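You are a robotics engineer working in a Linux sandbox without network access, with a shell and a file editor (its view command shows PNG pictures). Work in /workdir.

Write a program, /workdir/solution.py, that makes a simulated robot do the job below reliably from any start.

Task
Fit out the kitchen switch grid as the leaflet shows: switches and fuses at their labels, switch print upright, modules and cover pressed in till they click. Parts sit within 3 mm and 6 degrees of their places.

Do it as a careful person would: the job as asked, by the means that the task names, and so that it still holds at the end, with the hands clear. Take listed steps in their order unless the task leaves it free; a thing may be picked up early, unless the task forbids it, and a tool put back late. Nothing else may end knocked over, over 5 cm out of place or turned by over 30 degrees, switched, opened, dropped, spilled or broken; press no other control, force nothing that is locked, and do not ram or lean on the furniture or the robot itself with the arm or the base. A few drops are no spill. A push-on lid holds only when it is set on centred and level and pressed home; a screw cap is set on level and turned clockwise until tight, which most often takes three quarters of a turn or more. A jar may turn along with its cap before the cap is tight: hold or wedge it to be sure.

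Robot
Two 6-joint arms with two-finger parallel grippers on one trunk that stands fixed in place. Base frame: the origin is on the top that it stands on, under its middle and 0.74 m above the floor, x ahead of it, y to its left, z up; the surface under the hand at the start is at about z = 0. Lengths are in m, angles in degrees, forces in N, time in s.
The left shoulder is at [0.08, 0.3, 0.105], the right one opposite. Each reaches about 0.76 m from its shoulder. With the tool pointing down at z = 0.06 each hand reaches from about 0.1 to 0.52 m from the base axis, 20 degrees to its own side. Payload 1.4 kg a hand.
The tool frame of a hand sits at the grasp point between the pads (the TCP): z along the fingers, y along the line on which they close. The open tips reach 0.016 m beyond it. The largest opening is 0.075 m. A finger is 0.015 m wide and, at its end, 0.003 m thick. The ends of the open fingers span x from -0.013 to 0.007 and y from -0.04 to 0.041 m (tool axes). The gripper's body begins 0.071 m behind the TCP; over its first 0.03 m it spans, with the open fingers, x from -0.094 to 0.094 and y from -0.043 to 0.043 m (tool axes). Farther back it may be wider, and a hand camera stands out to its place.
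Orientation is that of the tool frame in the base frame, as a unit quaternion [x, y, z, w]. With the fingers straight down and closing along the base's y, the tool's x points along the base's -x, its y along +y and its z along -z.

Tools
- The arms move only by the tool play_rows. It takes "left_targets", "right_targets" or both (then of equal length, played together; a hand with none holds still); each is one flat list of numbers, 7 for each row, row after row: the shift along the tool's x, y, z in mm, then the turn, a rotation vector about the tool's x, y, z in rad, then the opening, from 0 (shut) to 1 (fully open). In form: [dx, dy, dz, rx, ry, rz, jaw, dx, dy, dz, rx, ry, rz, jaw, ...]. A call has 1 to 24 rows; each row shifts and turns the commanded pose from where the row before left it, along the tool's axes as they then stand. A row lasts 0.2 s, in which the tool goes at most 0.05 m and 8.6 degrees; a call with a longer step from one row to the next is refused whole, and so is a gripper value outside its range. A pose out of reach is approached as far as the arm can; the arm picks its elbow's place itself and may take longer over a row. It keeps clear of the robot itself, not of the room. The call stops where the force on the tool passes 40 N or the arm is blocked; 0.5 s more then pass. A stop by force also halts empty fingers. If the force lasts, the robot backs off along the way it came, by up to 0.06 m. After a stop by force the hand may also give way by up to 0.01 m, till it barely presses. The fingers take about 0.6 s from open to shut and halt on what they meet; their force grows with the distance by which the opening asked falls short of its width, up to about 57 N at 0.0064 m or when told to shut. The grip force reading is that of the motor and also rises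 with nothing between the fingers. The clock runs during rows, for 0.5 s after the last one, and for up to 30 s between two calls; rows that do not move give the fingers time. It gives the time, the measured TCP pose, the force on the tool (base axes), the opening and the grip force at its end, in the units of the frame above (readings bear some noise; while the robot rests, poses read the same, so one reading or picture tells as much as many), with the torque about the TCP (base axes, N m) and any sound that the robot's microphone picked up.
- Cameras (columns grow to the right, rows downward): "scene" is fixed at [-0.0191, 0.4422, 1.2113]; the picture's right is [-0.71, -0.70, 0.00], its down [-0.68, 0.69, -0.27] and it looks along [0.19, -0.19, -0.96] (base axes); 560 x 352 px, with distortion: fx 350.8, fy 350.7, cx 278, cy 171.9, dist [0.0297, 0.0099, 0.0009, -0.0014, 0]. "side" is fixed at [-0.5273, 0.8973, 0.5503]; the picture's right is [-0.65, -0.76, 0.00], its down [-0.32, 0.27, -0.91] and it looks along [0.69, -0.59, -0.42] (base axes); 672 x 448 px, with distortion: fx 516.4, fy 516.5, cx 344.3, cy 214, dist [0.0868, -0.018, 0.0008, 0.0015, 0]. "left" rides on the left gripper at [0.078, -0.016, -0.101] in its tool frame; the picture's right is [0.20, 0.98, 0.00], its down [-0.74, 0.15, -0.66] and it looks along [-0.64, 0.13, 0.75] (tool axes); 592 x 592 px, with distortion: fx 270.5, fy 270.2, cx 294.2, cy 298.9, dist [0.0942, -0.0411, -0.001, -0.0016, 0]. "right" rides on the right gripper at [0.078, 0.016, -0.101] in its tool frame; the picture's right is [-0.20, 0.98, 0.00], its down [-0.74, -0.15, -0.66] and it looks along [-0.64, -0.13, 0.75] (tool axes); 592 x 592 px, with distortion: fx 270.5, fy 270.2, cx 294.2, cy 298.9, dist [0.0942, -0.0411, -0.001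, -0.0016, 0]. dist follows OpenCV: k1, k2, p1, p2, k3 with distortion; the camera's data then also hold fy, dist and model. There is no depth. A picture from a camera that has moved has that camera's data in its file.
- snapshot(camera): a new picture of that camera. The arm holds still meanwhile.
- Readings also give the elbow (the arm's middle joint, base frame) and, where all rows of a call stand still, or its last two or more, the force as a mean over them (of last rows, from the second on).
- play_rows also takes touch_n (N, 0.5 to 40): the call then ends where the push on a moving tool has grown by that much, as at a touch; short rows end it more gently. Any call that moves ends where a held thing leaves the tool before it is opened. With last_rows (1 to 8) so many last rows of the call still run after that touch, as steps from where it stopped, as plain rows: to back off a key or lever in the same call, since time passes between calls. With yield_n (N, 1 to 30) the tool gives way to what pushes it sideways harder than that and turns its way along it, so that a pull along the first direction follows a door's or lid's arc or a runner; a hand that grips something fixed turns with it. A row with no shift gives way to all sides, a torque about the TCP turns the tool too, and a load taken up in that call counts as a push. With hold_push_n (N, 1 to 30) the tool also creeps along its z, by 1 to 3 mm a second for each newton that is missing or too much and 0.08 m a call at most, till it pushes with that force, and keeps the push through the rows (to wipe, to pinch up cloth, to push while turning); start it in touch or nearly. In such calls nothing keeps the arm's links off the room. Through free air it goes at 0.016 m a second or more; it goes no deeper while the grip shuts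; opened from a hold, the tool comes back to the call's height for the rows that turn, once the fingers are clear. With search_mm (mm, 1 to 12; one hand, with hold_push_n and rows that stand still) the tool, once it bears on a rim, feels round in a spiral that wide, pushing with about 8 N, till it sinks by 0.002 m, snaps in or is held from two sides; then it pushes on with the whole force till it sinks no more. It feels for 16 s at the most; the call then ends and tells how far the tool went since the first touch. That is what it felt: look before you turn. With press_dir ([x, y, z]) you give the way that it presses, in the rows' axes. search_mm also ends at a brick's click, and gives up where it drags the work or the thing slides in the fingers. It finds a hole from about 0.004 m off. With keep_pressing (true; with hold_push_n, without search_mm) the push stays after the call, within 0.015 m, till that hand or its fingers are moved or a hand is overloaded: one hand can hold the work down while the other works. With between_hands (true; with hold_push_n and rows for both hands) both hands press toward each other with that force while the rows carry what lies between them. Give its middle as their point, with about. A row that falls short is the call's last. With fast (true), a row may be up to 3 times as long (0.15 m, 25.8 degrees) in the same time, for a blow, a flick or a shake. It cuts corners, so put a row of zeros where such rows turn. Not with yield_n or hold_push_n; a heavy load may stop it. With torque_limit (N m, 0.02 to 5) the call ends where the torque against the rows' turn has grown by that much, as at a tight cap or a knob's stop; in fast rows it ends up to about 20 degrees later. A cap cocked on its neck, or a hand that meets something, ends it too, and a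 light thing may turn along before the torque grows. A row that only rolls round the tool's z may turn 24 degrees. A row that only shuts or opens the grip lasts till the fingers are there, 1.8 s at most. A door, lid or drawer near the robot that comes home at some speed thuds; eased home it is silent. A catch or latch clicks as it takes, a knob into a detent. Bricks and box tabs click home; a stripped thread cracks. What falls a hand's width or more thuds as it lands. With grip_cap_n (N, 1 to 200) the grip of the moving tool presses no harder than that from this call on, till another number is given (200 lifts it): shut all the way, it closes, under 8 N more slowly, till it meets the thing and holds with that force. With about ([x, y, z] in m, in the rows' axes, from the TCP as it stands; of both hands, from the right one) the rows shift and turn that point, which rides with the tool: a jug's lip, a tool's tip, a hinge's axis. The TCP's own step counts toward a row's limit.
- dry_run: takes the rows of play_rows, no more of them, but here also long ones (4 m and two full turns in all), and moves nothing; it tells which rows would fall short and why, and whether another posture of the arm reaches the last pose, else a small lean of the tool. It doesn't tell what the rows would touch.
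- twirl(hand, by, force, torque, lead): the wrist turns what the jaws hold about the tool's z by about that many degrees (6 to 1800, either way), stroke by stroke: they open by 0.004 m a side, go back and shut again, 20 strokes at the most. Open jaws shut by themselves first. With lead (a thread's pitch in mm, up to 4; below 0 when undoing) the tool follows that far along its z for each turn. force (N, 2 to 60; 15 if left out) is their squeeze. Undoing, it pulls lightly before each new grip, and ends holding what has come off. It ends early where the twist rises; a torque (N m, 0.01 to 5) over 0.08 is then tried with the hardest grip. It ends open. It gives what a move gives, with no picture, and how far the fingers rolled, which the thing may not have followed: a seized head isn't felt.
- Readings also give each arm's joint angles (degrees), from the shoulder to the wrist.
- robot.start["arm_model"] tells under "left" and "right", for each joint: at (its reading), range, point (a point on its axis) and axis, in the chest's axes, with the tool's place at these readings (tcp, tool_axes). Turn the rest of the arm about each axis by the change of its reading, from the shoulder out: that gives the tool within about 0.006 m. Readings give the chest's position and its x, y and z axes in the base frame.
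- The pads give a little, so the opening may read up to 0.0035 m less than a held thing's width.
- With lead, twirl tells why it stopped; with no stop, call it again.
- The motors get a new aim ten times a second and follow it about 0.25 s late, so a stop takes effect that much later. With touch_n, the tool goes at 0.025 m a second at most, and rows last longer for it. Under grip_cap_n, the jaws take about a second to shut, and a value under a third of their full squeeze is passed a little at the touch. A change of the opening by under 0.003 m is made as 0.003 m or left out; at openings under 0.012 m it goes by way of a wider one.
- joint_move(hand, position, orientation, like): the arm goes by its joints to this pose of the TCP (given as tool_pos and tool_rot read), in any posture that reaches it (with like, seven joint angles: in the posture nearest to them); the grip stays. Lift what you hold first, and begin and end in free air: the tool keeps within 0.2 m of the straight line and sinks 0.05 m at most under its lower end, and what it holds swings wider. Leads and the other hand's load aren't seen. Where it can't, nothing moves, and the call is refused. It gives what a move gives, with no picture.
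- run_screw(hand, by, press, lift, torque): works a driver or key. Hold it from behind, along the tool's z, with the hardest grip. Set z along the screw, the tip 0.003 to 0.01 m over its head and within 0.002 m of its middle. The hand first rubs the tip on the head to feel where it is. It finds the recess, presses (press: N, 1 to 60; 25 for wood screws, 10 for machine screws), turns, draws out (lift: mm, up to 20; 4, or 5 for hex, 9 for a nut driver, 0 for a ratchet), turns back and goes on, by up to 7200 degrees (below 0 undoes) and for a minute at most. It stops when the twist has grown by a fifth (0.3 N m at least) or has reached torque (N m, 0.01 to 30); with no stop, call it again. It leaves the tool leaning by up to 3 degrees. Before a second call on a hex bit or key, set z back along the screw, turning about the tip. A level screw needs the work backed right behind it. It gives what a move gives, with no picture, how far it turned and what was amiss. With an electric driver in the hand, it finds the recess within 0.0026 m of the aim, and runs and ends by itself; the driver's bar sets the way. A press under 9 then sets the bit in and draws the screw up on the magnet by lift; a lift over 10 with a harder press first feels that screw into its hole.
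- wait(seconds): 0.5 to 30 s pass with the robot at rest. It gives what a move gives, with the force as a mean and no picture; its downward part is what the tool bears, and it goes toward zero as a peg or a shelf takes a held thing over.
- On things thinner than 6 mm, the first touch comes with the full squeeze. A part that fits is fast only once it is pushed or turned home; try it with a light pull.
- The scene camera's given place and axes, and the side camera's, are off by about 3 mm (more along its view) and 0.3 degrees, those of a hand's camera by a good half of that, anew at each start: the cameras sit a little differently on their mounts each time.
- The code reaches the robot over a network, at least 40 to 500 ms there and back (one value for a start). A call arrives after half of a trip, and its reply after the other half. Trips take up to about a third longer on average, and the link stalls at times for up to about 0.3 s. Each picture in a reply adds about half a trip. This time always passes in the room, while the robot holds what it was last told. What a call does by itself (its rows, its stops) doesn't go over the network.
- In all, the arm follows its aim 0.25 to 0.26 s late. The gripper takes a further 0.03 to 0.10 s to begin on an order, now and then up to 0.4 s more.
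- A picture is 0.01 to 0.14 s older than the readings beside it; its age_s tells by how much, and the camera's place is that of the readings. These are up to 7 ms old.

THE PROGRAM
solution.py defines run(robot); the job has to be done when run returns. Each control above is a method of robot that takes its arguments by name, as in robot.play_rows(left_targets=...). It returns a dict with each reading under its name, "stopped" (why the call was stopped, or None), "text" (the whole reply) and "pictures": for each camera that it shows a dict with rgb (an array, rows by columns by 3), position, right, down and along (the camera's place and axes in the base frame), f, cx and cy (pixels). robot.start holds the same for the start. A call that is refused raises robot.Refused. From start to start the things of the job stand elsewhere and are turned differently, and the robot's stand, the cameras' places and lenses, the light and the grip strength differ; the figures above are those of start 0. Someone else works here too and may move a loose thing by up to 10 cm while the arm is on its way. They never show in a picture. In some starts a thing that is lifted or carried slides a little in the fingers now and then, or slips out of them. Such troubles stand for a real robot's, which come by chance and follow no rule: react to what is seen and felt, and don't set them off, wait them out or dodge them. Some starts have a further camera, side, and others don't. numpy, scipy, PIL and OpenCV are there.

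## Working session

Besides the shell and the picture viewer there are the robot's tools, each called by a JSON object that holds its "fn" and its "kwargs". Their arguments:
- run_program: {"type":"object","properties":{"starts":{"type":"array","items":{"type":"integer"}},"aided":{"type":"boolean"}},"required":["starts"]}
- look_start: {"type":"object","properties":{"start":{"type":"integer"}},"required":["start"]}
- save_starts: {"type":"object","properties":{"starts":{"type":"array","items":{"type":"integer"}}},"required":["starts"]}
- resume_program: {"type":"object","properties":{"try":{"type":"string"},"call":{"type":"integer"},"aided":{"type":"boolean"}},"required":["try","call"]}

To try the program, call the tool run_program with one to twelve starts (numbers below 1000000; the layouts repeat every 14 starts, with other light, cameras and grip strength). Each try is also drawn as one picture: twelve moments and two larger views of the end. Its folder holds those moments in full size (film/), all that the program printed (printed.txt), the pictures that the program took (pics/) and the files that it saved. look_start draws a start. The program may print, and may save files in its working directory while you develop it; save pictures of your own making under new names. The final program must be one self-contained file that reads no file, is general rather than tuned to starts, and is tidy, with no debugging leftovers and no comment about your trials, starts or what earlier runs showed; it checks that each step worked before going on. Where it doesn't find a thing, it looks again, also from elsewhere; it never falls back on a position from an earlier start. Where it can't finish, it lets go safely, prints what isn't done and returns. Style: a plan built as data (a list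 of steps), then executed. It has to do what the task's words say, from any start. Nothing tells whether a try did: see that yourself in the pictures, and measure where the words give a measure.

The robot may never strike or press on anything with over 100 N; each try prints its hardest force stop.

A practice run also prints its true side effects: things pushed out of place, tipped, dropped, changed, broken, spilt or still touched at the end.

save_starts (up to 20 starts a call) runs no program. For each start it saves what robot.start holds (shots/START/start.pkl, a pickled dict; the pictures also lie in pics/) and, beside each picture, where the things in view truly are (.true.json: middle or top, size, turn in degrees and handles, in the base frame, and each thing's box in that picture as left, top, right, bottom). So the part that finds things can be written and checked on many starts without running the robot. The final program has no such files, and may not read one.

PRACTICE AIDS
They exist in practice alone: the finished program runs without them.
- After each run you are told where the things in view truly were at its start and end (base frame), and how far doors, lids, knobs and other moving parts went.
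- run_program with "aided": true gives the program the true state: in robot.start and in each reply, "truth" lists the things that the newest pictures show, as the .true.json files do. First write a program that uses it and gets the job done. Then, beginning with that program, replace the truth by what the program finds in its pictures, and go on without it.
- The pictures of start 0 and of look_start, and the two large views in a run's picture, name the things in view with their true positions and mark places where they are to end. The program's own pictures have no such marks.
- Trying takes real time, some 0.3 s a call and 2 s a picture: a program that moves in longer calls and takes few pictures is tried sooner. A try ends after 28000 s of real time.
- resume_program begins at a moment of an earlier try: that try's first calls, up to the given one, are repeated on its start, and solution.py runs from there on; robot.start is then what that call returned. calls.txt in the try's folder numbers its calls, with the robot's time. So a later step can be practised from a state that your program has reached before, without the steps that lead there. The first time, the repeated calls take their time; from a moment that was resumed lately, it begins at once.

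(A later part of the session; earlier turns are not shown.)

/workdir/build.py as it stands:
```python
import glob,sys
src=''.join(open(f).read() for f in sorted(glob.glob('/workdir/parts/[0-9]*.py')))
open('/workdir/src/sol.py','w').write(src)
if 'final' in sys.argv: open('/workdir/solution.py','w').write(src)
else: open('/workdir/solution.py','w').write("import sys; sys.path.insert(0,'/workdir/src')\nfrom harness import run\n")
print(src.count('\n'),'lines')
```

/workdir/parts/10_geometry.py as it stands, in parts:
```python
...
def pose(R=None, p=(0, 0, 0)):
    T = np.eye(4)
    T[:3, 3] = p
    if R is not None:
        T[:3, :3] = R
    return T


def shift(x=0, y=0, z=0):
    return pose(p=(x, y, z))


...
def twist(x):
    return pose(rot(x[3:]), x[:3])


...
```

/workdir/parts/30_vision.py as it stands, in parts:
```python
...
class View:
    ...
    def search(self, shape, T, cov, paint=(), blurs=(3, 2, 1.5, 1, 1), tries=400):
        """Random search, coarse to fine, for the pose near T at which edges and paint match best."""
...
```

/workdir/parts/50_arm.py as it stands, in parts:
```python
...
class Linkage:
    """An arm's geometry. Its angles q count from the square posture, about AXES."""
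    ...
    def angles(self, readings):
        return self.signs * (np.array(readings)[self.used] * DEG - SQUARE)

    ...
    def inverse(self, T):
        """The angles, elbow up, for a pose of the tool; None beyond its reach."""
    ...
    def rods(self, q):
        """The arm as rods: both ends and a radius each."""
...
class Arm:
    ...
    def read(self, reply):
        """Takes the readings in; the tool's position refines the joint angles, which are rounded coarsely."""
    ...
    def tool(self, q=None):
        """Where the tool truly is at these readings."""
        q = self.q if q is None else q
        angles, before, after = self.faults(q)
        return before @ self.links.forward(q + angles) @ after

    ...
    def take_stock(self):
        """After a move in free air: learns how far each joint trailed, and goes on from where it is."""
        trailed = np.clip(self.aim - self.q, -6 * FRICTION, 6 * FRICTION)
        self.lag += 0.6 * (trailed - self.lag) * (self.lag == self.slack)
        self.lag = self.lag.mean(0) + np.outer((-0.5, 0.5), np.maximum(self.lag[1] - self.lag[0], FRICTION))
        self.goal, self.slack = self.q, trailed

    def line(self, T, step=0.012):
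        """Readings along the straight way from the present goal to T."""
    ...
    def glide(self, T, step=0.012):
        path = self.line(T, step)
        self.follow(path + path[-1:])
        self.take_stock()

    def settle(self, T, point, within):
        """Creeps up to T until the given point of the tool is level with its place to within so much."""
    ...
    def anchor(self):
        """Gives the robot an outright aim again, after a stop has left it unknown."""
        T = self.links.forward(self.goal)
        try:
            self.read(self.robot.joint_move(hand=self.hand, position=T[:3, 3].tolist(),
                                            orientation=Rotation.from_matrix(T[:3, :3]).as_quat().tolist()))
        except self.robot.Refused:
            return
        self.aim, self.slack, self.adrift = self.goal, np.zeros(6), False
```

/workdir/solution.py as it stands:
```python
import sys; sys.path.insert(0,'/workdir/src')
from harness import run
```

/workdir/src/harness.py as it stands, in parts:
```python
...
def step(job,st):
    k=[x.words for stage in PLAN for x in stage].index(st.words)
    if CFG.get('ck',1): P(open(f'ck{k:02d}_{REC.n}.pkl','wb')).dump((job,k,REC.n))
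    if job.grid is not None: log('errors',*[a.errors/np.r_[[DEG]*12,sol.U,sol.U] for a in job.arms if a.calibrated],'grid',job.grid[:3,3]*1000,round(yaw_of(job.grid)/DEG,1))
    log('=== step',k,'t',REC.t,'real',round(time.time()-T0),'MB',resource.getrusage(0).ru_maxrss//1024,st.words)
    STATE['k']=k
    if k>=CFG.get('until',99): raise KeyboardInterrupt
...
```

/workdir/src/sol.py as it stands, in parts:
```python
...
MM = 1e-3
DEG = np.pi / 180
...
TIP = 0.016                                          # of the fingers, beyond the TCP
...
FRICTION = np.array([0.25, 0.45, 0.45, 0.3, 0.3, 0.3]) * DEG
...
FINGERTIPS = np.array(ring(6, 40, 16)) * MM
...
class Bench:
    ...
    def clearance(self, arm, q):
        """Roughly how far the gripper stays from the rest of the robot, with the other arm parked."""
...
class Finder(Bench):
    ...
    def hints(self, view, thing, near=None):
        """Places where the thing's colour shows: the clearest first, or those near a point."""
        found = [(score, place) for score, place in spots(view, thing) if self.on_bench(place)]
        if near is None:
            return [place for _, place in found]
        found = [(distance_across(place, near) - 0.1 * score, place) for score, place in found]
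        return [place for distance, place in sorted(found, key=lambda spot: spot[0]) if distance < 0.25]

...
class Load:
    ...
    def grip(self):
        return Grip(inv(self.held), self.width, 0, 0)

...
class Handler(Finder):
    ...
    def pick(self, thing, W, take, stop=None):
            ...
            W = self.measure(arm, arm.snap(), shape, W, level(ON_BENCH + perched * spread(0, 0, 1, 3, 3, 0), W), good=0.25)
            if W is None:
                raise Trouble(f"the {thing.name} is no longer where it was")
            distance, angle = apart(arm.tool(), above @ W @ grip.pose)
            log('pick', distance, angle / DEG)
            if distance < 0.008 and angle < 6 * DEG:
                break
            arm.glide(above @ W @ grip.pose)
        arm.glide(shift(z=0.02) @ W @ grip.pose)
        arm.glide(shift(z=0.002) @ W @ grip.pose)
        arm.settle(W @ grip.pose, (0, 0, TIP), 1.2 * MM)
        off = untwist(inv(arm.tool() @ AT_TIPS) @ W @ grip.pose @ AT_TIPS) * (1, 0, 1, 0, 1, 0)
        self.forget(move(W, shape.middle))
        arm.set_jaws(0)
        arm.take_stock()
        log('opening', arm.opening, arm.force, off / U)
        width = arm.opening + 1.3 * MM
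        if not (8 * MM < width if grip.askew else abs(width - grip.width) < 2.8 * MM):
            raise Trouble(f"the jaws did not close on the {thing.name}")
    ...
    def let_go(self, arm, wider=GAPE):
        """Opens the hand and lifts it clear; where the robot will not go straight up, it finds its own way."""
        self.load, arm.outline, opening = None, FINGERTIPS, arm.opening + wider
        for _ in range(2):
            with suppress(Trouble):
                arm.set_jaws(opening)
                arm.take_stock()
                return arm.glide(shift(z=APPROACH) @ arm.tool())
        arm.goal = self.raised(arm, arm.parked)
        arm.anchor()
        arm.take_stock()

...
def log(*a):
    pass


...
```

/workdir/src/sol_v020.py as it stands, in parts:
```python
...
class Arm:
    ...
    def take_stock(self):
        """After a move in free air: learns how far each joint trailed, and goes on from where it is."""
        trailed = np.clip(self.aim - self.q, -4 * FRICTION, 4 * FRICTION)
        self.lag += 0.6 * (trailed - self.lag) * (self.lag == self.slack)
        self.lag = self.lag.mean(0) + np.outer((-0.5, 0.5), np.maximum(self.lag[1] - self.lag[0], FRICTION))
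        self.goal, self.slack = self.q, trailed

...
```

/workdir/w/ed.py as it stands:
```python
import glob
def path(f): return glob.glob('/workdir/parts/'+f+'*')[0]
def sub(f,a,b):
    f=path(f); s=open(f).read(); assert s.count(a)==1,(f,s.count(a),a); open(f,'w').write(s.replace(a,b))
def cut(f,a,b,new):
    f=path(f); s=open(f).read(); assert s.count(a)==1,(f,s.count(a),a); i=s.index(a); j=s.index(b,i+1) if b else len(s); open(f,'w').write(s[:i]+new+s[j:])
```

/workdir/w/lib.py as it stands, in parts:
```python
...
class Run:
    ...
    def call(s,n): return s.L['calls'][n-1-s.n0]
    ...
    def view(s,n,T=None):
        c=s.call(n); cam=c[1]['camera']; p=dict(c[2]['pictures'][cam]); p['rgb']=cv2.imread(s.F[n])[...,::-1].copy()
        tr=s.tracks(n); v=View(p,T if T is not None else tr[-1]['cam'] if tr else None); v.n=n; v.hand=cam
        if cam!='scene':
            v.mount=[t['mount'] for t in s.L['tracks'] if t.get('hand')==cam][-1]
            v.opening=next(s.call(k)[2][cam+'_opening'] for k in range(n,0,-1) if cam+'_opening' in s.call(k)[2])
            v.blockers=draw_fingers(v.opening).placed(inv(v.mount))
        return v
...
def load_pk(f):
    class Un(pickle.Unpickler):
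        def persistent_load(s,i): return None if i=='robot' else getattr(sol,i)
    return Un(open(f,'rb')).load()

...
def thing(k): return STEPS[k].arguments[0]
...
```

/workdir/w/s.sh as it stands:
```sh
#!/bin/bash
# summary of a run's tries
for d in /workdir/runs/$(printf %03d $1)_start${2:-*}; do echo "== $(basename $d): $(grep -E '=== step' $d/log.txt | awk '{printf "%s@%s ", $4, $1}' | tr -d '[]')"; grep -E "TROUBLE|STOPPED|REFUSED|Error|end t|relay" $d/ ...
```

{"fn": "run_program", "kwargs": {"starts": [53,44,54,55,56,57]}}

```text
start 53: the program ran to its end; ended at 1554 s after 895 calls; force stops 0; side effects: none; picture: runs/029_start53/film.png
truly, at the start (base frame, m): thirteen amp fuse carrier middle [0.172, -0.169, 0.023], turned -177.0 degrees; three amp fuse carrier middle [0.123, -0.114, 0.023], turned -177.0 degrees; three amp fuse carrier middle [0.218, -0.167, 0.023], turned -177.0 degrees; thirteen amp fuse carrier middle [0.215, -0.109, 0.023], turned -177.0 degrees; five amp fuse carrier middle [0.169, -0.112, 0.023], turned -177.0 degrees; thirteen amp fuse carrier middle [0.127, -0.172, 0.023], turned -177.0 degrees; locking frame middle [0.419, 0.557, 0.018], turned -78.0 degrees; oven switch module middle [0.288, 0.545, 0.019], turned -89.0 degrees; hob switch module middle [0.12, 0.46, 0.019], turned -75.0 degrees; hood switch module middle [0.263, 0.65, 0.019], turned -89.0 degrees; microwave switch module middle [0.074, 0.525, 0.019], turned -116.0 degrees; fridge switch module middle [0.209, 0.477, 0.019], turned -63.0 degrees; washer switch module middle [0.282, 0.466, 0.019], turned -88.0 degrees; fuse module middle [0.089, 0.136, 0.017], turned -115.0 degrees; fuse module middle [0.125, 0.039, 0.017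], turned -76.0 degrees; fuse module middle [0.188, -0.044, 0.017], turned -93.0 degrees
truly, at the end (base frame, m): thirteen amp fuse carrier middle [0.231, 0.235, 0.054], turned -90.0 degrees; three amp fuse carrier middle [0.231, 0.313, 0.053], turned 90.0 degrees; three amp fuse carrier middle [0.231, 0.339, 0.053], turned 89.0 degrees; thirteen amp fuse carrier middle [0.231, 0.365, 0.053], turned -90.0 degrees; five amp fuse carrier middle [0.231, 0.261, 0.053], turned -89.0 degrees; thirteen amp fuse carrier middle [0.231, 0.287, 0.053], turned -90.0 degrees; locking frame middle [0.265, 0.3, 0.049], turned -90.0 degrees; oven switch module middle [0.299, 0.365, 0.043], turned -90.0 degrees; hob switch module middle [0.299, 0.339, 0.043], turned -90.0 degrees; hood switch module middle [0.299, 0.313, 0.043], turned -90.0 degrees; microwave switch module middle [0.299, 0.287, 0.043], turned -90.0 degrees; fridge switch module middle [0.299, 0.261, 0.044], turned -90.0 degrees; washer switch module middle [0.299, 0.235, 0.044], turned -90.0 degrees; fuse module middle [0.231, 0.313, 0.041], turned 90.0 degrees; fuse module middle [0.231, 0.235, 0.041], turned 90.0 degrees; fuse module middle [0.231, 0.261, 0.041], turned 90.0 degrees
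Could not yet fit the hob switch: the hob switch is no longer where it was
Could not yet lay the locking frame on: the jaws did not close on the locking frame
The grid is fitted out.

start 44: the program ran to its end; ended at 1479 s after 853 calls; force stops 0; side effects: none; picture: runs/029_start44/film.png
truly, at the start (base frame, m): thirteen amp fuse carrier middle [0.196, -0.225, 0.023], turned -176.0 degrees; three amp fuse carrier middle [0.146, -0.17, 0.023], turned -176.0 degrees; three amp fuse carrier middle [0.242, -0.222, 0.023], turned -176.0 degrees; thirteen amp fuse carrier middle [0.238, -0.164, 0.023], turned -176.0 degrees; five amp fuse carrier middle [0.192, -0.167, 0.023], turned -176.0 degrees; thirteen amp fuse carrier middle [0.15, -0.228, 0.023], turned -176.0 degrees; locking frame middle [0.43, 0.517, 0.018], turned -84.0 degrees; oven switch module middle [0.262, 0.456, 0.019], turned -81.0 degrees; hob switch module middle [0.194, 0.386, 0.019], turned -124.0 degrees; hood switch module middle [0.289, 0.55, 0.019], turned -78.0 degrees; microwave switch module middle [0.08, 0.469, 0.019], turned -114.0 degrees; fridge switch module middle [0.152, 0.463, 0.019], turned -105.0 degrees; washer switch module middle [0.418, 0.372, 0.019], turned -77.0 degrees; fuse module middle [0.163, 0.015, 0.017], turned -101.0 degrees; fuse module middle [0.124, -0.056, 0.017], turned -45.0 degrees; fuse module middle [0.197, -0.099, 0.017], turned -99.0 degrees
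truly, at the end (base frame, m): thirteen amp fuse carrier middle [0.231, 0.135, 0.053], turned -90.0 degrees; three amp fuse carrier middle [0.231, 0.213, 0.053], turned -91.0 degrees; three amp fuse carrier middle [0.231, 0.239, 0.053], turned -90.0 degrees; thirteen amp fuse carrier middle [0.231, 0.265, 0.053], turned 90.0 degrees; five amp fuse carrier middle [0.231, 0.161, 0.053], turned -90.0 degrees; thirteen amp fuse carrier middle [0.231, 0.187, 0.053], turned 89.0 degrees; locking frame middle [0.265, 0.201, 0.049], turned 90.0 degrees; oven switch module middle [0.299, 0.265, 0.043], turned -90.0 degrees; hob switch module middle [0.299, 0.239, 0.044], turned -90.0 degrees; hood switch module middle [0.299, 0.213, 0.043], turned -90.0 degrees; microwave switch module middle [0.299, 0.187, 0.044], turned -90.0 degrees; fridge switch module middle [0.299, 0.161, 0.043], turned -90.0 degrees; washer switch module middle [0.299, 0.135, 0.044], turned -90.0 degrees; fuse module middle [0.231, 0.135, 0.041], turned -90.0 degrees; fuse module middle [0.231, 0.265, 0.041], turned 91.0 degrees; fuse module middle [0.231, 0.239, 0.041], turned 90.0 degrees
Could not yet fit the hob switch: the arm fell short
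The grid is fitted out.

start 54: the program ran to its end; ended at 1203 s after 780 calls; force stops 0; side effects: none; picture: runs/029_start54/film.png
truly, at the start (base frame, m): thirteen amp fuse carrier middle [0.232, -0.156, 0.023], turned 176.0 degrees; three amp fuse carrier middle [0.19, -0.095, 0.023], turned 176.0 degrees; three amp fuse carrier middle [0.277, -0.16, 0.023], turned 176.0 degrees; thirteen amp fuse carrier middle [0.282, -0.102, 0.023], turned 176.0 degrees; five amp fuse carrier middle [0.236, -0.098, 0.023], turned 176.0 degrees; thirteen amp fuse carrier middle [0.186, -0.152, 0.023], turned 176.0 degrees; locking frame middle [0.476, 0.59, 0.018], turned -56.0 degrees; oven switch module middle [0.272, 0.554, 0.019], turned -59.0 degrees; hob switch module middle [0.172, 0.485, 0.019], turned -96.0 degrees; hood switch module middle [0.272, 0.631, 0.019], turned -84.0 degrees; microwave switch module middle [0.123, 0.54, 0.019], turned -97.0 degrees; fridge switch module middle [0.097, 0.434, 0.019], turned -114.0 degrees; washer switch module middle [0.246, 0.493, 0.019], turned -73.0 degrees; fuse module middle [0.127, 0.178, 0.017], turned -92.0 degrees; fuse module middle [0.138, 0.11, 0.017], turned -55.0 degrees; fuse module middle [0.124, 0.044, 0.017], turned -87.0 degrees
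truly, at the end (base frame, m): thirteen amp fuse carrier middle [0.231, 0.235, 0.053], turned 90.0 degrees; three amp fuse carrier middle [0.231, 0.313, 0.053], turned 90.0 degrees; three amp fuse carrier middle [0.231, 0.339, 0.053], turned 89.0 degrees; thirteen amp fuse carrier middle [0.231, 0.365, 0.054], turned -90.0 degrees; five amp fuse carrier middle [0.231, 0.261, 0.053], turned 90.0 degrees; thirteen amp fuse carrier middle [0.231, 0.287, 0.053], turned 90.0 degrees; locking frame middle [0.266, 0.299, 0.049], turned 90.0 degrees; oven switch module middle [0.299, 0.365, 0.043], turned -90.0 degrees; hob switch module middle [0.299, 0.339, 0.043], turned -90.0 degrees; hood switch module middle [0.299, 0.313, 0.043], turned -90.0 degrees; microwave switch module middle [0.299, 0.287, 0.043], turned -90.0 degrees; fridge switch module middle [0.299, 0.261, 0.043], turned -90.0 degrees; washer switch module middle [0.299, 0.235, 0.043], turned -90.0 degrees; fuse module middle [0.231, 0.235, 0.041], turned -90.0 degrees; fuse module middle [0.231, 0.365, 0.041], turned -90.0 degrees; fuse module middle [0.231, 0.339, 0.041], turned 90.0 degrees
The grid is fitted out.

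start 55: the program ran to its end; ended at 1343 s after 791 calls; force stops 0; side effects: none; picture: runs/029_start55/film.png
truly, at the start (base frame, m): thirteen amp fuse carrier middle [0.239, -0.152, 0.023], turned 176.0 degrees; three amp fuse carrier middle [0.197, -0.09, 0.023], turned 176.0 degrees; three amp fuse carrier middle [0.285, -0.155, 0.023], turned 176.0 degrees; thirteen amp fuse carrier middle [0.289, -0.097, 0.023], turned 176.0 degrees; five amp fuse carrier middle [0.243, -0.094, 0.023], turned 176.0 degrees; thirteen amp fuse carrier middle [0.193, -0.148, 0.023], turned 176.0 degrees; locking frame middle [0.434, 0.559, 0.018], turned -86.0 degrees; oven switch module middle [0.309, 0.548, 0.019], turned -69.0 degrees; hob switch module middle [0.108, 0.449, 0.019], turned -62.0 degrees; hood switch module middle [0.305, 0.644, 0.019], turned -81.0 degrees; microwave switch module middle [0.083, 0.499, 0.019], turned -88.0 degrees; fridge switch module middle [0.143, 0.573, 0.019], turned -57.0 degrees; washer switch module middle [0.23, 0.49, 0.019], turned -78.0 degrees; fuse module middle [0.11, 0.124, 0.017], turned -130.0 degrees; fuse module middle [0.153, 0.046, 0.017], turned -113.0 degrees; fuse module middle [0.196, -0.024, 0.017], turned -71.0 degrees
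truly, at the end (base frame, m): thirteen amp fuse carrier middle [0.231, 0.235, 0.053], turned 92.0 degrees; three amp fuse carrier middle [0.231, 0.313, 0.053], turned -92.0 degrees; three amp fuse carrier middle [0.231, 0.339, 0.054], turned 90.0 degrees; thirteen amp fuse carrier middle [0.231, 0.365, 0.054], turned -90.0 degrees; five amp fuse carrier middle [0.231, 0.261, 0.053], turned 90.0 degrees; thirteen amp fuse carrier middle [0.231, 0.287, 0.053], turned 90.0 degrees; locking frame middle [0.265, 0.299, 0.049], turned 90.0 degrees; oven switch module middle [0.299, 0.365, 0.043], turned -90.0 degrees; hob switch module middle [0.299, 0.339, 0.044], turned -90.0 degrees; hood switch module middle [0.299, 0.313, 0.043], turned -90.0 degrees; microwave switch module middle [0.299, 0.287, 0.043], turned -90.0 degrees; fridge switch module middle [0.299, 0.261, 0.043], turned -90.0 degrees; washer switch module middle [0.299, 0.235, 0.043], turned -90.0 degrees; fuse module middle [0.231, 0.235, 0.041], turned -90.0 degrees; fuse module middle [0.231, 0.287, 0.041], turned 90.0 degrees; fuse module middle [0.231, 0.261, 0.041], turned 90.0 degrees
The grid is fitted out.

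start 56: the program ran to its end; ended at 1121 s after 760 calls; force stops 0; side effects: none; picture: runs/029_start56/film.png
truly, at the start (base frame, m): thirteen amp fuse carrier middle [0.137, -0.158, 0.023], turned 155.0 degrees; three amp fuse carrier middle [0.12, -0.086, 0.023], turned 155.0 degrees; three amp fuse carrier middle [0.179, -0.178, 0.023], turned 155.0 degrees; thirteen amp fuse carrier middle [0.204, -0.125, 0.023], turned 155.0 degrees; five amp fuse carrier middle [0.162, -0.106, 0.023], turned 155.0 degrees; thirteen amp fuse carrier middle [0.096, -0.139, 0.023], turned 155.0 degrees; locking frame middle [0.435, 0.607, 0.018], turned -96.0 degrees; oven switch module middle [0.404, 0.425, 0.019], turned -103.0 degrees; hob switch module middle [0.126, 0.485, 0.019], turned -70.0 degrees; hood switch module middle [0.313, 0.568, 0.019], turned -93.0 degrees; microwave switch module middle [0.239, 0.651, 0.019], turned -51.0 degrees; fridge switch module middle [0.109, 0.542, 0.019], turned -113.0 degrees; washer switch module middle [0.317, 0.462, 0.019], turned -87.0 degrees; fuse module middle [0.119, 0.2, 0.017], turned -62.0 degrees; fuse module middle [0.156, 0.06, 0.017], turned -78.0 degrees; fuse module middle [0.09, 0.076, 0.017], turned -81.0 degrees
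truly, at the end (base frame, m): thirteen amp fuse carrier middle [0.231, 0.235, 0.053], turned 90.0 degrees; three amp fuse carrier middle [0.231, 0.313, 0.054], turned 90.0 degrees; three amp fuse carrier middle [0.231, 0.339, 0.053], turned -90.0 degrees; thirteen amp fuse carrier middle [0.231, 0.365, 0.053], turned -90.0 degrees; five amp fuse carrier middle [0.231, 0.261, 0.053], turned -90.0 degrees; thirteen amp fuse carrier middle [0.231, 0.287, 0.053], turned 90.0 degrees; locking frame middle [0.265, 0.3, 0.049], turned 90.0 degrees; oven switch module middle [0.299, 0.365, 0.043], turned -90.0 degrees; hob switch module middle [0.299, 0.339, 0.043], turned -90.0 degrees; hood switch module middle [0.299, 0.313, 0.044], turned -90.0 degrees; microwave switch module middle [0.299, 0.287, 0.044], turned -90.0 degrees; fridge switch module middle [0.299, 0.261, 0.043], turned -90.0 degrees; washer switch module middle [0.299, 0.235, 0.043], turned -90.0 degrees; fuse module middle [0.231, 0.365, 0.041], turned -90.0 degrees; fuse module middle [0.231, 0.313, 0.041], turned 91.0 degrees; fuse module middle [0.231, 0.287, 0.041], turned 90.0 degrees
The grid is fitted out.

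start 57: the program ran to its end; ended at 1021 s after 626 calls; force stops 0; side effects: none; picture: runs/029_start57/film.png
truly, at the start (base frame, m): thirteen amp fuse carrier middle [0.197, -0.149, 0.023], turned -151.0 degrees; three amp fuse carrier middle [0.128, -0.121, 0.023], turned -151.0 degrees; three amp fuse carrier middle [0.237, -0.127, 0.023], turned -151.0 degrees; thirteen amp fuse carrier middle [0.208, -0.076, 0.023], turned -151.0 degrees; five amp fuse carrier middle [0.168, -0.099, 0.023], turned -151.0 degrees; thirteen amp fuse carrier middle [0.156, -0.172, 0.023], turned -151.0 degrees; locking frame middle [0.418, 0.538, 0.018], turned -82.0 degrees; oven switch module middle [0.291, 0.548, 0.019], turned -98.0 degrees; hob switch module middle [0.192, 0.499, 0.019], turned -95.0 degrees; hood switch module middle [0.289, 0.644, 0.019], turned -93.0 degrees; microwave switch module middle [0.124, 0.524, 0.019], turned -111.0 degrees; fridge switch module middle [0.099, 0.464, 0.019], turned -94.0 degrees; washer switch module middle [0.258, 0.505, 0.019], turned -91.0 degrees; fuse module middle [0.112, 0.142, 0.017], turned -118.0 degrees; fuse module middle [0.155, 0.057, 0.017], turned -110.0 degrees; fuse module middle [0.217, 0.006, 0.017], turned -81.0 degrees
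truly, at the end (base frame, m): thirteen amp fuse carrier middle [0.231, 0.235, 0.053], turned 89.0 degrees; three amp fuse carrier middle [0.231, 0.313, 0.053], turned 90.0 degrees; three amp fuse carrier middle [0.231, 0.339, 0.053], turned 90.0 degrees; thirteen amp fuse carrier middle [0.231, 0.365, 0.053], turned 90.0 degrees; five amp fuse carrier middle [0.231, 0.261, 0.053], turned 90.0 degrees; thirteen amp fuse carrier middle [0.231, 0.287, 0.053], turned 90.0 degrees; locking frame middle [0.265, 0.301, 0.049], turned -90.0 degrees; oven switch module middle [0.299, 0.365, 0.043], turned -89.0 degrees; hob switch module middle [0.299, 0.339, 0.043], turned -90.0 degrees; hood switch module middle [0.299, 0.313, 0.043], turned -90.0 degrees; microwave switch module middle [0.299, 0.287, 0.043], turned -90.0 degrees; fridge switch module middle [0.299, 0.261, 0.043], turned -90.0 degrees; washer switch module middle [0.299, 0.235, 0.043], turned -90.0 degrees; fuse module middle [0.231, 0.235, 0.041], turned -90.0 degrees; fuse module middle [0.231, 0.261, 0.041], turned -89.0 degrees; fuse module middle [0.231, 0.287, 0.041], turned -90.0 degrees
The grid is fitted out.
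```

```bash
cd /workdir && w/s.sh 29 && for d in runs/029_*; do grep '=== step' $d/log.txt | tail -1; done; grep -n -B10 -A6 "jaws did not close" runs/029_start53/log.txt | cut -c1-170;  grep -n -B10 -A10 "TROUBLE the arm fell" runs/029_start44/log.txt | cut -c1-170
```

```text
== 029_start44: 0@0 1@16 2@47 3@53 2@79 4@133 5@167 6@222 7@257 8@324 9@354 10@383 11@410 12@447 13@475 14@504 15@563 16@628 17@702 18@731 19@761 20@809 
[50] TROUBLE the arm fell short
[271] relay 2.9615 ('right', -20, 0.0234, array([ 0.18, -0.04,  0.  ]), array([0., 0., 1.]))
[274] relay 3.1873 ('left', -30, 0.0234, array([0.32, 0.38, 0.  ]), array([0., 0., 1.]))
[509] relay 0.6532 ('right', 0, 0.016, array([0.24, 0.02, 0.  ]), array([0., 0., 1.]))
[647] relay 1.9084 ('right', -10, 0.031, array([ 0.2 , -0.04,  0.  ]), array([0., 0., 1.]))
[853] end t 1479.2 real 2116 cpu 218
== 029_start53: 0@0 1@16 2@45 3@52 2@84 4@126 5@161 6@192 7@222 8@261 9@290 10@359 11@387 12@420 13@453 14@486 15@521 16@571 17@654 18@685 19@739 19@762 20@842 
[50] TROUBLE the hob switch is no longer where it was
[309] relay 0.0324 ('left', 0, 0.0234, array([0.26, 0.1 , 0.  ]), array([0., 0., 1.]))
[585] relay 3.0 ('right', 0, 0.031, array([0.22, 0.  , 0.  ]), array([0., 0., 1.]))
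[691] relay 0.5 ('right', 0, 0.031, array([0.22, 0.  , 0.  ]), array([0., 0., 1.]))
[760] TROUBLE the jaws did not close on the locking frame
[895] end t 1553.5 real 2294 cpu 214
== 029_start54: 0@0 1@16 2@60 3@90 4@127 5@155 6@227 7@256 8@284 9@311 10@341 11@364 12@391 13@456 14@495 15@525 16@555 17@584 18@616 19@649 20@744 
[171] relay 3.7507 ('left', -20, 0.0344, array([0.2 , 0.54, 0.  ]), array([0., 0., 1.]))
[412] relay 0.2404 ('left', 0, 0.0234, array([0.26, 0.1 , 0.  ]), array([0., 0., 1.]))
[651] relay 0.9722 ('left', 0, 0.021, array([0.2 , 0.62, 0.  ]), array([0., 0., 1.]))
[780] end t 1202.5 real 1857 cpu 130
== 029_start55: 0@0 1@16 2@41 3@87 4@124 5@158 6@186 7@208 8@240 9@267 10@301 11@338 12@373 13@413 14@445 15@484 16@542 17@582 18@637 19@681 20@750 
[791] end t 1342.4 real 1967 cpu 118
== 029_start56: 0@0 1@16 2@48 3@83 4@118 5@147 6@171 7@194 8@260 9@288 10@324 11@382 12@411 13@437 14@464 15@525 16@592 17@622 18@653 19@683 20@719 
[217] relay 4.9945 ('left', -20, np.float64(0.037410254463365655), array([0.26, 0.5 , 0.  ]), array([0., 0., 1.]))
[335] relay 5.2375 ('left', -30, 0.0234, array([0.2 , 0.06, 0.  ]), array([0., 0., 1.]))
[539] relay 2.3369 ('left', 0, 0.016, array([0.2 , 0.06, 0.  ]), array([0., 0., 1.]))
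[760] end t 1120.6 real 1657 cpu 120
== 029_start57: 0@0 1@16 2@51 3@76 4@108 5@133 6@169 7@193 8@221 9@249 10@281 11@307 12@332 13@383 14@413 15@441 16@470 17@500 18@532 19@560 20@593 
[626] end t 1020.7 real 1510 cpu 107
[809] === step 20 t 1408.3 real 2019 MB 403 press the cover on
[842] === step 20 t 1470.5 real 2183 MB 427 press the cover on
[744] === step 20 t 1132.0 real 1754 MB 380 press the cover on
[750] === step 20 t 1268.1 real 1860 MB 385 press the cover on
[719] === step 20 t 1053.2 real 1559 MB 389 press the cover on
[593] === step 20 t 952.3 real 1409 MB 409 press the cover on
512-[741]   sighted 741 locking frame [412.98 560.23  19.01] 0 0.5187 True
513-[743]   second 743 0.5576 17.6713 [-0.27 -0.27  0.66  0.    0.    0.04] [-0.  0.  1.]
514-[743] locking frame [0.41 0.56 0.02] -77.9994 ('left', np.float64(0.8848925429978844), 0) [-0.  0.  1.]
515-[745]   measure part 745 0.61 [-0.01  0.11  1.53  0.03 -0.01 -0.04] ('at', array([412.69, 560.45,  16.95]), np.float64(-78.0))
516-[745] pick 0.0108 0.8368
517-[747]   measure part 747 0.61 [ 0.37 -0.13 -0.17 -0.06 -0.05  0.01] ('at', array([412.65, 560.13,  16.87]), np.float64(-78.0))
518-[747] pick 0.0105 1.0435
519-[749]   measure part 749 0.62 [-0.18  0.03 -0.35 -0.03 -0.01  0.01] ('at', array([412.65, 560.31,  16.6 ]), np.float64(-78.0))
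520-[749] pick 0.0084 0.7781
521-[760] opening 0.0 [0.8 1.4 7. ] [-1.43  0.    2.76 -0.   -0.17 -0.  ]
522:[760] TROUBLE the jaws did not close on the locking frame
523-[762] errors [-0.1  -0.33  0.31  2.8   1.25 -1.87  0.    0.09  0.02  0.33  0.59  0.    9.5  -1.55 -3.52 -0.15 -0.88  0.   -0.44  0.12 -0.56 -0.12  0.03  0.04] [ 0.48 
524-[762] === step 19 t 1380.7 real 1978 MB 427 lay the locking frame on
525-[764]   sighted 764 locking frame [434.12 565.99  19.48] 0 0.5132 True
526-[764]   sighted 764 locking frame [434.11 565.99  19.48] 0 0.5128 True
527-[766]   second 766 0.5353 17.3569 [ 0.06  0.09 -0.13  0.    0.    0.03] [-0.  0.  1.]
528-[766] locking frame [0.43 0.57 0.02] -76.793 ('left', np.float64(1.0917388098716487), 0) [-0.  0.  1.]
26-[39]   measure grid 39 0.7 [ 0.45  0.21  0.36  0.01 -0.08  0.05] 
27-[39] miss [ 0.14  0.02 -0.07  0.16 -0.04  0.1 ]
28-[40]     [-0.99  0.02 12.38  0.05  0.28  0.1 ] [-0.6  2.6  3.9] 0
29-[41]     [-0.99  0.35  6.33  0.36  0.29  0.1 ] [-1.5  1.4  5.5] 0
30-[42]     press 10 [297.77 266.19  67.76] [-0.1  1.5 14.2] 0
31-[43]     press 15 [297.6  266.49  67.13] [ 0.8  0.7 19.2] 0
32-[44]     press 20 [297.27 266.53  62.09] [-0.1  0.1 19.7] 1
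33-[45]     [-1.25 -0.09 -1.   -0.03  0.46 -0.06] [-0.9  0.2  2.2] 1
34-[47] errors [ 0.1   0.3   0.24  1.66  0.92 -0.25  0.    0.02  0.02  0.03  0.11  0.    8.31  0.8  -0.37 -0.07 -0.8   0.   -0.47 -0.14  0.02 -0.06 -0.05  0.01] grid [264
35-[47] === step 2 t 82.9 real 118 MB 215 fit the hob switch
36:[50] TROUBLE the arm fell short
37-[53] errors [ 0.1   0.3   0.24  1.66  0.92 -0.25  0.    0.02  0.02  0.03  0.11  0.    8.31  0.8  -0.37 -0.07 -0.8   0.   -0.47 -0.14  0.02 -0.06 -0.05  0.01] grid [264
38-[53] === step 3 t 102.6 real 142 MB 270 fit the hood switch
39-[53]   sighted 19 hood switch [287.19 555.24  19.05] 0 0.3281 True
40-[55]   sighted 55 hood switch [286.46 553.63  20.62] 0 0.409 True
41-[55]   sighted 55 hood switch [286.54 553.73  20.4 ] 0 0.4079 True
42-[57]   second 57 0.4054 0.1548 [-0.81 -0.02 -0.85 -0.   -0.    0.64] [ 0. -0.  1.]
43-[57] hood switch [0.29 0.55 0.  ] -77.2237 ('left', np.float64(2.2482083156916133e-05), 0) [ 0. -0.  1.]
44-[59]   measure part 59 0.47 [ 0.05  0.07 -0.14 -0.    0.39 -0.34] ('at', array([286.39, 554.41,  -0.44]), np.float64(-77.5))
45-[59] pick 0.0012 0.7201
46-[62] opening 0.033 [-1.3  0.1  2.3] [ 0.46 -0.    1.94  0.    0.19 -0.  ]
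```

```bash
cd /workdir/w && cat > t1.py <<'E'
from lib import *
def show(r,ns,hand='left'):
  for n in ns:
    name,k,c=r.call(n)
    if name=='play_rows':
        h=[x for x in ('left','right') if x+'_targets' in k][0]
        rows=np.array(k[h+'_targets']).reshape(-1,7)
        print(n,h[0],len(rows),rows[:,:3].sum(0),np.array(c[h+'_tool_pos'])*1000,c[h+'_contact_force'],c[h+'_joint angles'],c[h+'_opening'], [l for l in c['text'].split('\n') if 'short' in l or 'reach' in l])
    else: print(n,name,c['text'][:200] if name=='dry_run' else '')
if __name__=='__main__':
  show(Run(29,53),range(738,763))
  show(Run(29,44),range(46,54))
  job=load_pk(glob.glob('/workdir/runs/029_start53/ck19_739.pkl')[0])[0]
  print(job.arms[0].lag/DEG)
  job=load_pk(glob.glob('/workdir/runs/029_start53/ck19_762.pkl')[0])[0]
  print(job.arms[0].lag/DEG)
E
python t1.py
```

```text
738 l 4 [  0.68   1.66 -37.32] [227.8 230.1 109.8] [-0.8, 0.3, -1.6] [7.3, -24.6, 0.0, 127.6, 75.6, 88.4, 99.3] 0.0389 []
739 snapshot 
740 l 20 [-330.73   -8.29   25.65] [409.  576.1 127.4] [-5.0, -3.6, -2.5] [-38.7, 35.8, 0.0, 56.1, 72.1, 89.2, -0.1] 0.0749 []
741 snapshot 
742 l 16 [  9.64 -15.95  -8.01] [411.1 569.8 127.3] [2.1, 2.0, 1.2] [-43.9, 27.2, 0.0, 71.8, 66.5, 87.6, 74.2] 0.0749 []
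743 snapshot 
744 l 11 [ 1.64  7.22 63.18] [411.  570.8  62.7] [3.3, 3.0, 0.7] [-43.0, 43.0, 0.0, 59.7, 74.8, 89.1, 61.1] 0.041 []
745 snapshot 
746 l 2 [ 1.25 -1.21  2.29] [411.3 570.6  62.4] [0.1, 1.1, 0.2] [-43.0, 43.0, 0.0, 59.8, 74.8, 89.1, 61.5] 0.041 []
747 snapshot 
748 l 2 [ 4.96 -0.67  4.15] [414.1 566.7  61.7] [-1.4, -0.2, 0.1] [-42.3, 43.0, 0.0, 59.9, 74.7, 89.3, 61.6] 0.041 []
749 snapshot 
750 l 2 [ 1.61 -0.52  1.27] [414.3 565.1  61.8] [-1.8, -1.7, -0.7] [-42.1, 43.0, 0.0, 59.9, 74.9, 89.2, 61.7] 0.041 []
751 l 2 [ 1.02 -0.21 15.37] [416.2 565.8  50.6] [0.7, 0.4, 0.9] [-42.0, 43.0, 0.0, 62.3, 72.1, 89.2, 61.8] 0.041 []
752 l 3 [ 0.77  0.85 17.84] [415.2 564.7  40.5] [-0.2, 1.3, 5.7] [-42.0, 43.2, 0.0, 64.4, 70.2, 89.2, 62.1] 0.041 []
753 l 1 [-0.87 -2.18  2.41] [415.2 564.9  40.3] [-0.6, 1.7, 5.9] [-42.0, 43.2, 0.0, 64.4, 70.1, 89.2, 61.6] 0.0407 []
754 l 1 [-0.92 -3.38  0.9 ] [420.  566.3  40.1] [-0.9, 2.1, 6.9] [-42.0, 43.1, 0.0, 64.7, 68.7, 88.5, 61.9] 0.041 []
755 l 1 [-2.57 -1.25 -1.29] [419.8 566.4  39.9] [-3.3, -2.2, 5.6] [-42.0, 43.1, 0.0, 64.8, 68.7, 88.6, 61.9] 0.041 []
756 l 1 [-1.29 -0.12 -0.22] [419.8 566.6  40. ] [-1.6, 1.0, 5.9] [-42.0, 43.1, 0.0, 64.7, 68.7, 88.6, 61.9] 0.041 []
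757 l 1 [-0.85  0.73  0.63] [419.8 566.6  40. ] [-0.1, -0.5, 4.9] [-42.0, 43.0, 0.0, 64.8, 68.7, 88.7, 61.9] 0.041 []
758 l 1 [-0.85  0.6   0.35] [419.8 566.7  39.8] [-2.2, -0.4, 6.8] [-41.9, 43.0, 0.0, 64.8, 68.7, 88.9, 61.9] 0.0407 []
759 l 1 [-2.57  1.35  0.25] [419.4 567.4  39.9] [0.4, -0.3, 6.7] [-42.0, 43.0, 0.0, 64.7, 68.7, 88.9, 61.8] 0.041 []
760 l 1 [0. 0. 0.] [420.2 570.3  40.4] [0.8, 1.4, 7.0] [-42.0, 42.9, 0.0, 64.7, 68.2, 89.5, 62.0] 0.0 []
761 l 1 [0. 0. 0.] [419.5 570.5  40.4] [-0.5, -1.2, 5.5] [-42.0, 42.9, 0.0, 64.7, 68.2, 89.6, 61.9] 0.0101 []
762 l 4 [  2.74   3.17 -38.78] [414.7 567.9  61.7] [-2.7, -2.5, -0.9] [-41.9, 42.7, 0.0, 60.0, 74.3, 90.5, 62.0] 0.0101 []
46 l 1 [0. 0. 0.] [299.9 260.4  65. ] [0.0, -0.2, 1.4] [-1.9, -7.0, 0.0, 125.1, 60.1, 88.8, 88.5] 0.0421 []
47 l 4 [  0.81  -4.6  -40.09] [300.3 260.5  97.7] [-1.3, 0.3, -2.3] [-1.8, -8.1, 0.0, 118.6, 67.9, 88.9, 88.6] 0.0421 []
48 snapshot 
49 l 24 [-100.16 -353.4    -7.9 ] [482.   99.7 137.7] [-3.9, 1.9, -2.3] [24.6, 46.8, 0.0, 34.7, 83.3, 90.6, 10.5] 0.0749 []
50 l 24 [ 120.52 -558.26  -14.42] [  81.4 -167.9  131.1] [-0.2, -4.7, 2.0] [86.7, 48.8, 0.0, 32.6, 84.6, 90.7, 10.3] 0.0749 ['left hand out of reach, approached as far as the arm can: row 22 (row 22: the arm would meet the other arm; short by 0.018 m and 2.0 degrees)']
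51 l 1 [0. 0. 0.] [  81.4 -167.9  130.9] [-0.3, -3.4, 1.1] [86.7, 48.9, 0.0, 32.6, 84.6, 90.7, 10.3] 0.0749 []
52 l 1 [0. 0. 0.] [  81.3 -167.9  130.9] [1.8, -3.1, 1.6] [86.7, 48.8, 0.0, 32.6, 84.6, 90.7, 10.3] 0.0749 []
53 joint_move 
[[ 0.17  0.31 -1.99  0.01 -0.54 -1.56]
 [ 1.08  1.41 -1.03  0.96  0.15 -0.7 ]]
[[-1.1   0.87 -2.72 -0.13 -0.38 -0.42]
 [ 0.17  2.7  -2.27  1.81  1.72  0.67]]
```

```bash
cd /workdir/w && cat > t3.py <<'E'
from lib import *
import sys
def trail(run,st,hand='left'):
    r=Run(run,st); L=Linkage(r.L['start'],hand); C=None; out=[]
    for n,(name,k,c) in enumerate(r.L['calls'],1):
        if isinstance(c,tuple): continue
        if name=='joint_move' and k['hand']==hand:
            C=pose(Rotation.from_quat(k['orientation']).as_matrix(),k['position']); out.append((n,'anchor'))
        elif name=='play_rows' and hand+'_targets' in k and C is not None:
            rows=np.array(k[hand+'_targets']).reshape(-1,7)
            for x in rows: C=C@twist(x[:6]*(MM,MM,MM,1,1,1))
            q=L.angles(c[hand+'_joint angles']); a=L.inverse(C)
            if a is not None: out.append((n,len(rows),(a-q)/DEG,q/DEG,c[hand+'_contact_force'],c[hand+'_opening']))
    return out
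if __name__=='__main__':
    out=trail(int(sys.argv[1]),sys.argv[2])
    import matplotlib; matplotlib.use('Agg'); import matplotlib.pyplot as plt
E
cat > t4.py <<'E'
from t3 import *
out=trail(int(sys.argv[1]),sys.argv[2])
im=np.full((6*150,1500,3),255,np.uint8)
N=out[-1][0]
for j in range(6):
    for v in (-2,-1,0,1,2): cv2.line(im,(0,int(150*j+75-v*25)),(1500,int(150*j+75-v*25)),(200,200,200) if v else (0,0,0))
for o in out:
    x=int(o[0]*1490/N)
    if o[1]=='anchor': cv2.line(im,(x,0),(x,900),(0,200,0)); continue
    if abs(o[4][2])>8: continue
    for j in range(6): cv2.circle(im,(x,int(150*j+75-np.clip(o[2][j],-3,3)*25)),2,(0,0,255) if o[1]>8 else (255,0,0),-1)
for n in range(0,N,50): cv2.putText(im,str(n),(int(n*1490/N),895),0,.4,(0,0,0))
cv2.imwrite('a.png',im)
E
python t4.py 29 53
```

```text
(no output)
```

View /workdir/w/a.png

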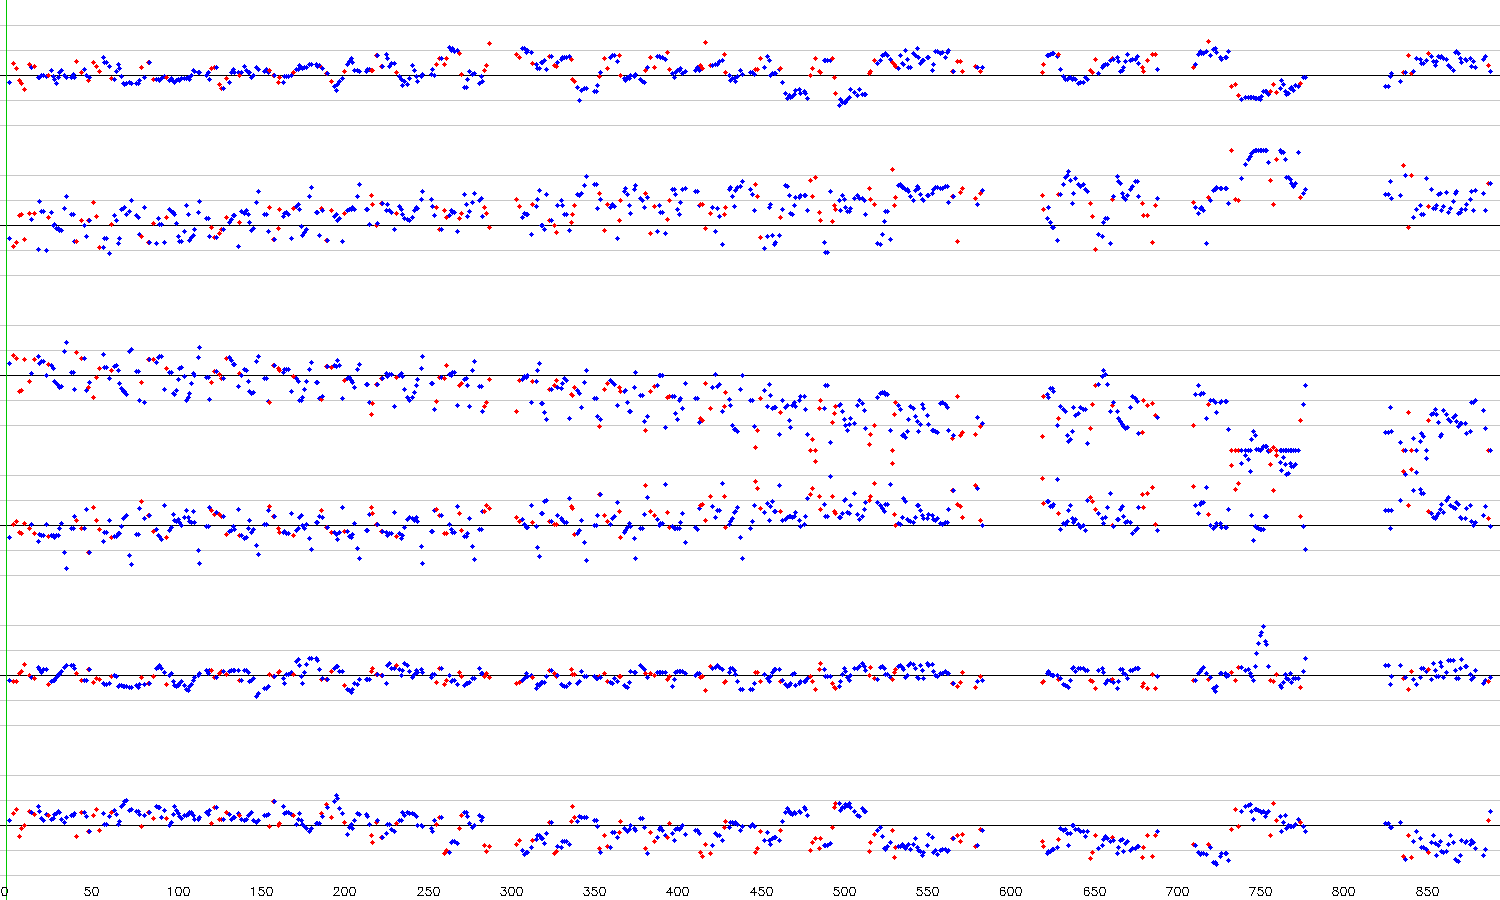

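```bash
cd /workdir/w && cat > t2.py <<'E'
from ed import *
sub('50','np.clip(self.aim - self.q, -6 * FRICTION, 6 * FRICTION)','np.clip(self.aim - self.q, -4 * FRICTION, 4 * FRICTION)')
sub('50','"""Gives the robot an outright aim again, after a stop has left it unknown."""','"""Gives the robot an outright aim again: its own creeps away from the sum of the rows, and a stop resets it."""')
sub('70','''        self.load, arm.outline, opening = None, FINGERTIPS, arm.opening + wider
''','''        self.load, arm.outline, arm.adrift, opening = None, FINGERTIPS, True, arm.opening + wider
''')
sub('70','''        arm.glide(shift(z=0.02) @ W @ grip.pose)
''','''        arm.glide(shift(z=0.02) @ W @ grip.pose)
        arm.settle(shift(z=0.02) @ W @ grip.pose, (0, 0, TIP), 3 * MM)
''')
E
python t2.py; cd ..; python build.py; cd w; cat > t5.py <<'E'
from lib import *
r=Run(29,44)
job=load_pk(glob.glob('/workdir/runs/029_start44/ck03_53.pkl')[0])[0]
a=job.arms[0]; print(np.array(a.barred)/DEG, a.tool(a.barred[0])[:3,3], job.clearance(a,a.barred[0]))
c=r.call(50)[2]; print(c['text'][:1500]); q=a.links.angles(c['left_joint angles']); print(job.clearance(a,q))
for x in a.links.rods(q): print(x)
o=job.arms[1]
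for x in o.links.rods(o.parked): print(x)
v=r.view(48); th=thing(2); print(job.hints(v,th))
cv2.imwrite('a.png',cv2.resize(v.rgb[...,::-1],None,fx=2,fy=2))
E
python t5.py
```

```text
2058 lines
[[-115.47   46.79  -54.39   -7.06    0.92   10.16]] [-0.13 -0.11  0.13] 0.017997254703278953
t: 98.9
left_tool_pos: [0.0814, -0.1679, 0.1311]
left_tool_rot: [0.613, 0.78, -0.088, 0.085]
left_contact_force: [-0.2, -4.7, 2.0]
left_wrist_torque: [0.05, 0.03, -0.03]
left_opening: 0.0749
left_finger_force: 0.0
left_joint angles: [86.7, 48.8, 0.0, 32.6, 84.6, 90.7, 10.3]
left_elbow: [0.0728, 0.0821, 0.279]
left hand out of reach, approached as far as the arm can: row 22 (row 22: the arm would meet the other arm; short by 0.018 m and 2.0 degrees)
right_tool_pos: [0.4219, -0.3933, 0.2982]
right_tool_rot: [0.108, 0.859, -0.063, 0.497]
right_contact_force: [-0.6, -0.4, -0.7]
right_wrist_torque: [0.01, 0.01, 0.0]
right_opening: 0.0749
right_finger_force: 0.1
right_joint angles: [-14.5, -14.5, 0.0, 96.0, 38.4, 89.9, -0.1]
right_elbow: [0.0149, -0.2882, 0.361]
left joints allow a turn about the tool's z of: [0.0, -110.0]
chest position: [-0.0, -0.0001, 0.1049]
chest axes: [[1.0, 0.0, 0.0], [0.0, 1.0, 0.0], [0.0, 0.0, 1.0]]
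-0.0009892675897935424
(array([0.06, 0.3 , 0.  ]), array([0.06, 0.28, 0.1 ]), 0.045)
(array([0.06, 0.28, 0.1 ]), array([0.07, 0.08, 0.28]), 0.04)
(array([0.07, 0.08, 0.28]), array([ 0.09, -0.15,  0.37]), 0.04)
(array([ 0.09, -0.15,  0.37]), array([ 0.09, -0.19,  0.24]), 0.05)
(array([ 0.06, -0.3 ,  0.  ]), array([ 0.08, -0.31,  0.1 ]), 0.045)
(array([ 0.08, -0.31,  0.1 ]), array([ 0.02, -0.29,  0.36]), 0.04)
(array([ 0.02, -0.29,  0.36]), array([ 0.24, -0.35,  0.46]), 0.04)
(array([ 0.24, -0.35,  0.46]), array([ 0.36, -0.38,  0.39]), 0.05)
[array([0.32, 0.33, 0.03]), array([0.11, 0.25, 0.03]), array([ 0.1 , -0.32,  0.03]), array([0.43, 0.23, 0.03]), array([0.37, 0.33, 0.03]), array([0.5 , 0.45, 0.03]), array([0.49, 0.61, 0.03]), array([0.37, 0.6 , 0.03]), array([0.2 , 0.39, 0.03]), array([0.38, 0.44, 0.03]), array([0.5 , 0.29, 0.03]), array([0.44, 0.51, 0.03]), array([0.39, 0.14, 0.03]), array([0.43, 0.6 , 0.03]), array([0.44, 0.44, 0.03]), array([0.5 , 0.53, 0.03]), array([0.37, 0.54, 0.03]), array([0.43, 0.3 , 0.03]), array([0.17, 0.29, 0.03]), array([0.16, 0.22, 0.03]), array([ 0.2 , -0.16,  0.03]), array([0.28, 0.55, 0.03]), array([0.05, 0.2 , 0.03])]
```

```bash
cd /workdir/w && cat > t6.py <<'E'
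from lib import *
import re
for f in sorted(glob.glob('/workdir/runs/*/log.txt')):
    L=open(f).read().split('\n')
    for i,l in enumerate(L):
        if 'STOPPED' in l and 'left the tool' in l:
            n=int(l[1:l.index(']')]); step=[x for x in L[:i] if '=== step' in x][-1:]
            pick=[x for x in L[:i] if 'measure part' in x][-1:]
            d=f[:-8]; s=''
            try:
                run,st=re.search(r'(\d+)_start(\d+)',f).groups(); r=Run(int(run),st); name,k,c=r.call(n); h=[x for x in ('left','right') if x+'_targets' in k][0]
                s=(np.array(c[h+'_tool_pos'])*1000, np.array(r.call(n-1)[2].get(h+'_tool_pos',[0]))*1000)
            except Exception as e: s=''
            print(d[-11:],l[:32],step[0][-28:] if step else '',pick[0][pick[0].index("('at'")+12:][:24] if pick else '',s)
E
python t6.py
```

```text
020_start20 [64] STOPPED stopped in row 4 (r 2] === step 2 t 84.3 real 95 ([125.2 , -82.65,  -0.19 (array([123.2, -94.4, 126. ]), array([122.2, -93.7,  76.4]))
020_start26 [268] STOPPED stopped in row 6 (  === step 8 t 436.8 real 476 ([206.55,  63.36,   2.15 (array([214.2,  70.1, 129.5]), array([210.3,  67.1,  75.1]))
027_start40 [675] STOPPED stopped in row 6 ( 402 lay the locking frame on ([200.18,  59.63,   0.95 (array([209.8,  67.6, 104.4]), array([200. ,  57.4,  49.8]))
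027_start41 [197] STOPPED stopped in row 8 ( al 373 fit the washer switch ([234.44, 494.22,  -0.18 (array([285.3, 406.2, 124. ]), array([230.3, 484.2,  71.3]))
028_start46 [769] STOPPED stopped in row 5 ( real 3033 press the cover on ([ 421.05, -515.16,   18 (array([ 426.6, -505.7,  111.9]), array([ 418.3, -537.1,   67.2]))
028_start53 [288] STOPPED stopped in row 6 (  the microwave's fuse module ([120.26,  41.75,   1.71 
```

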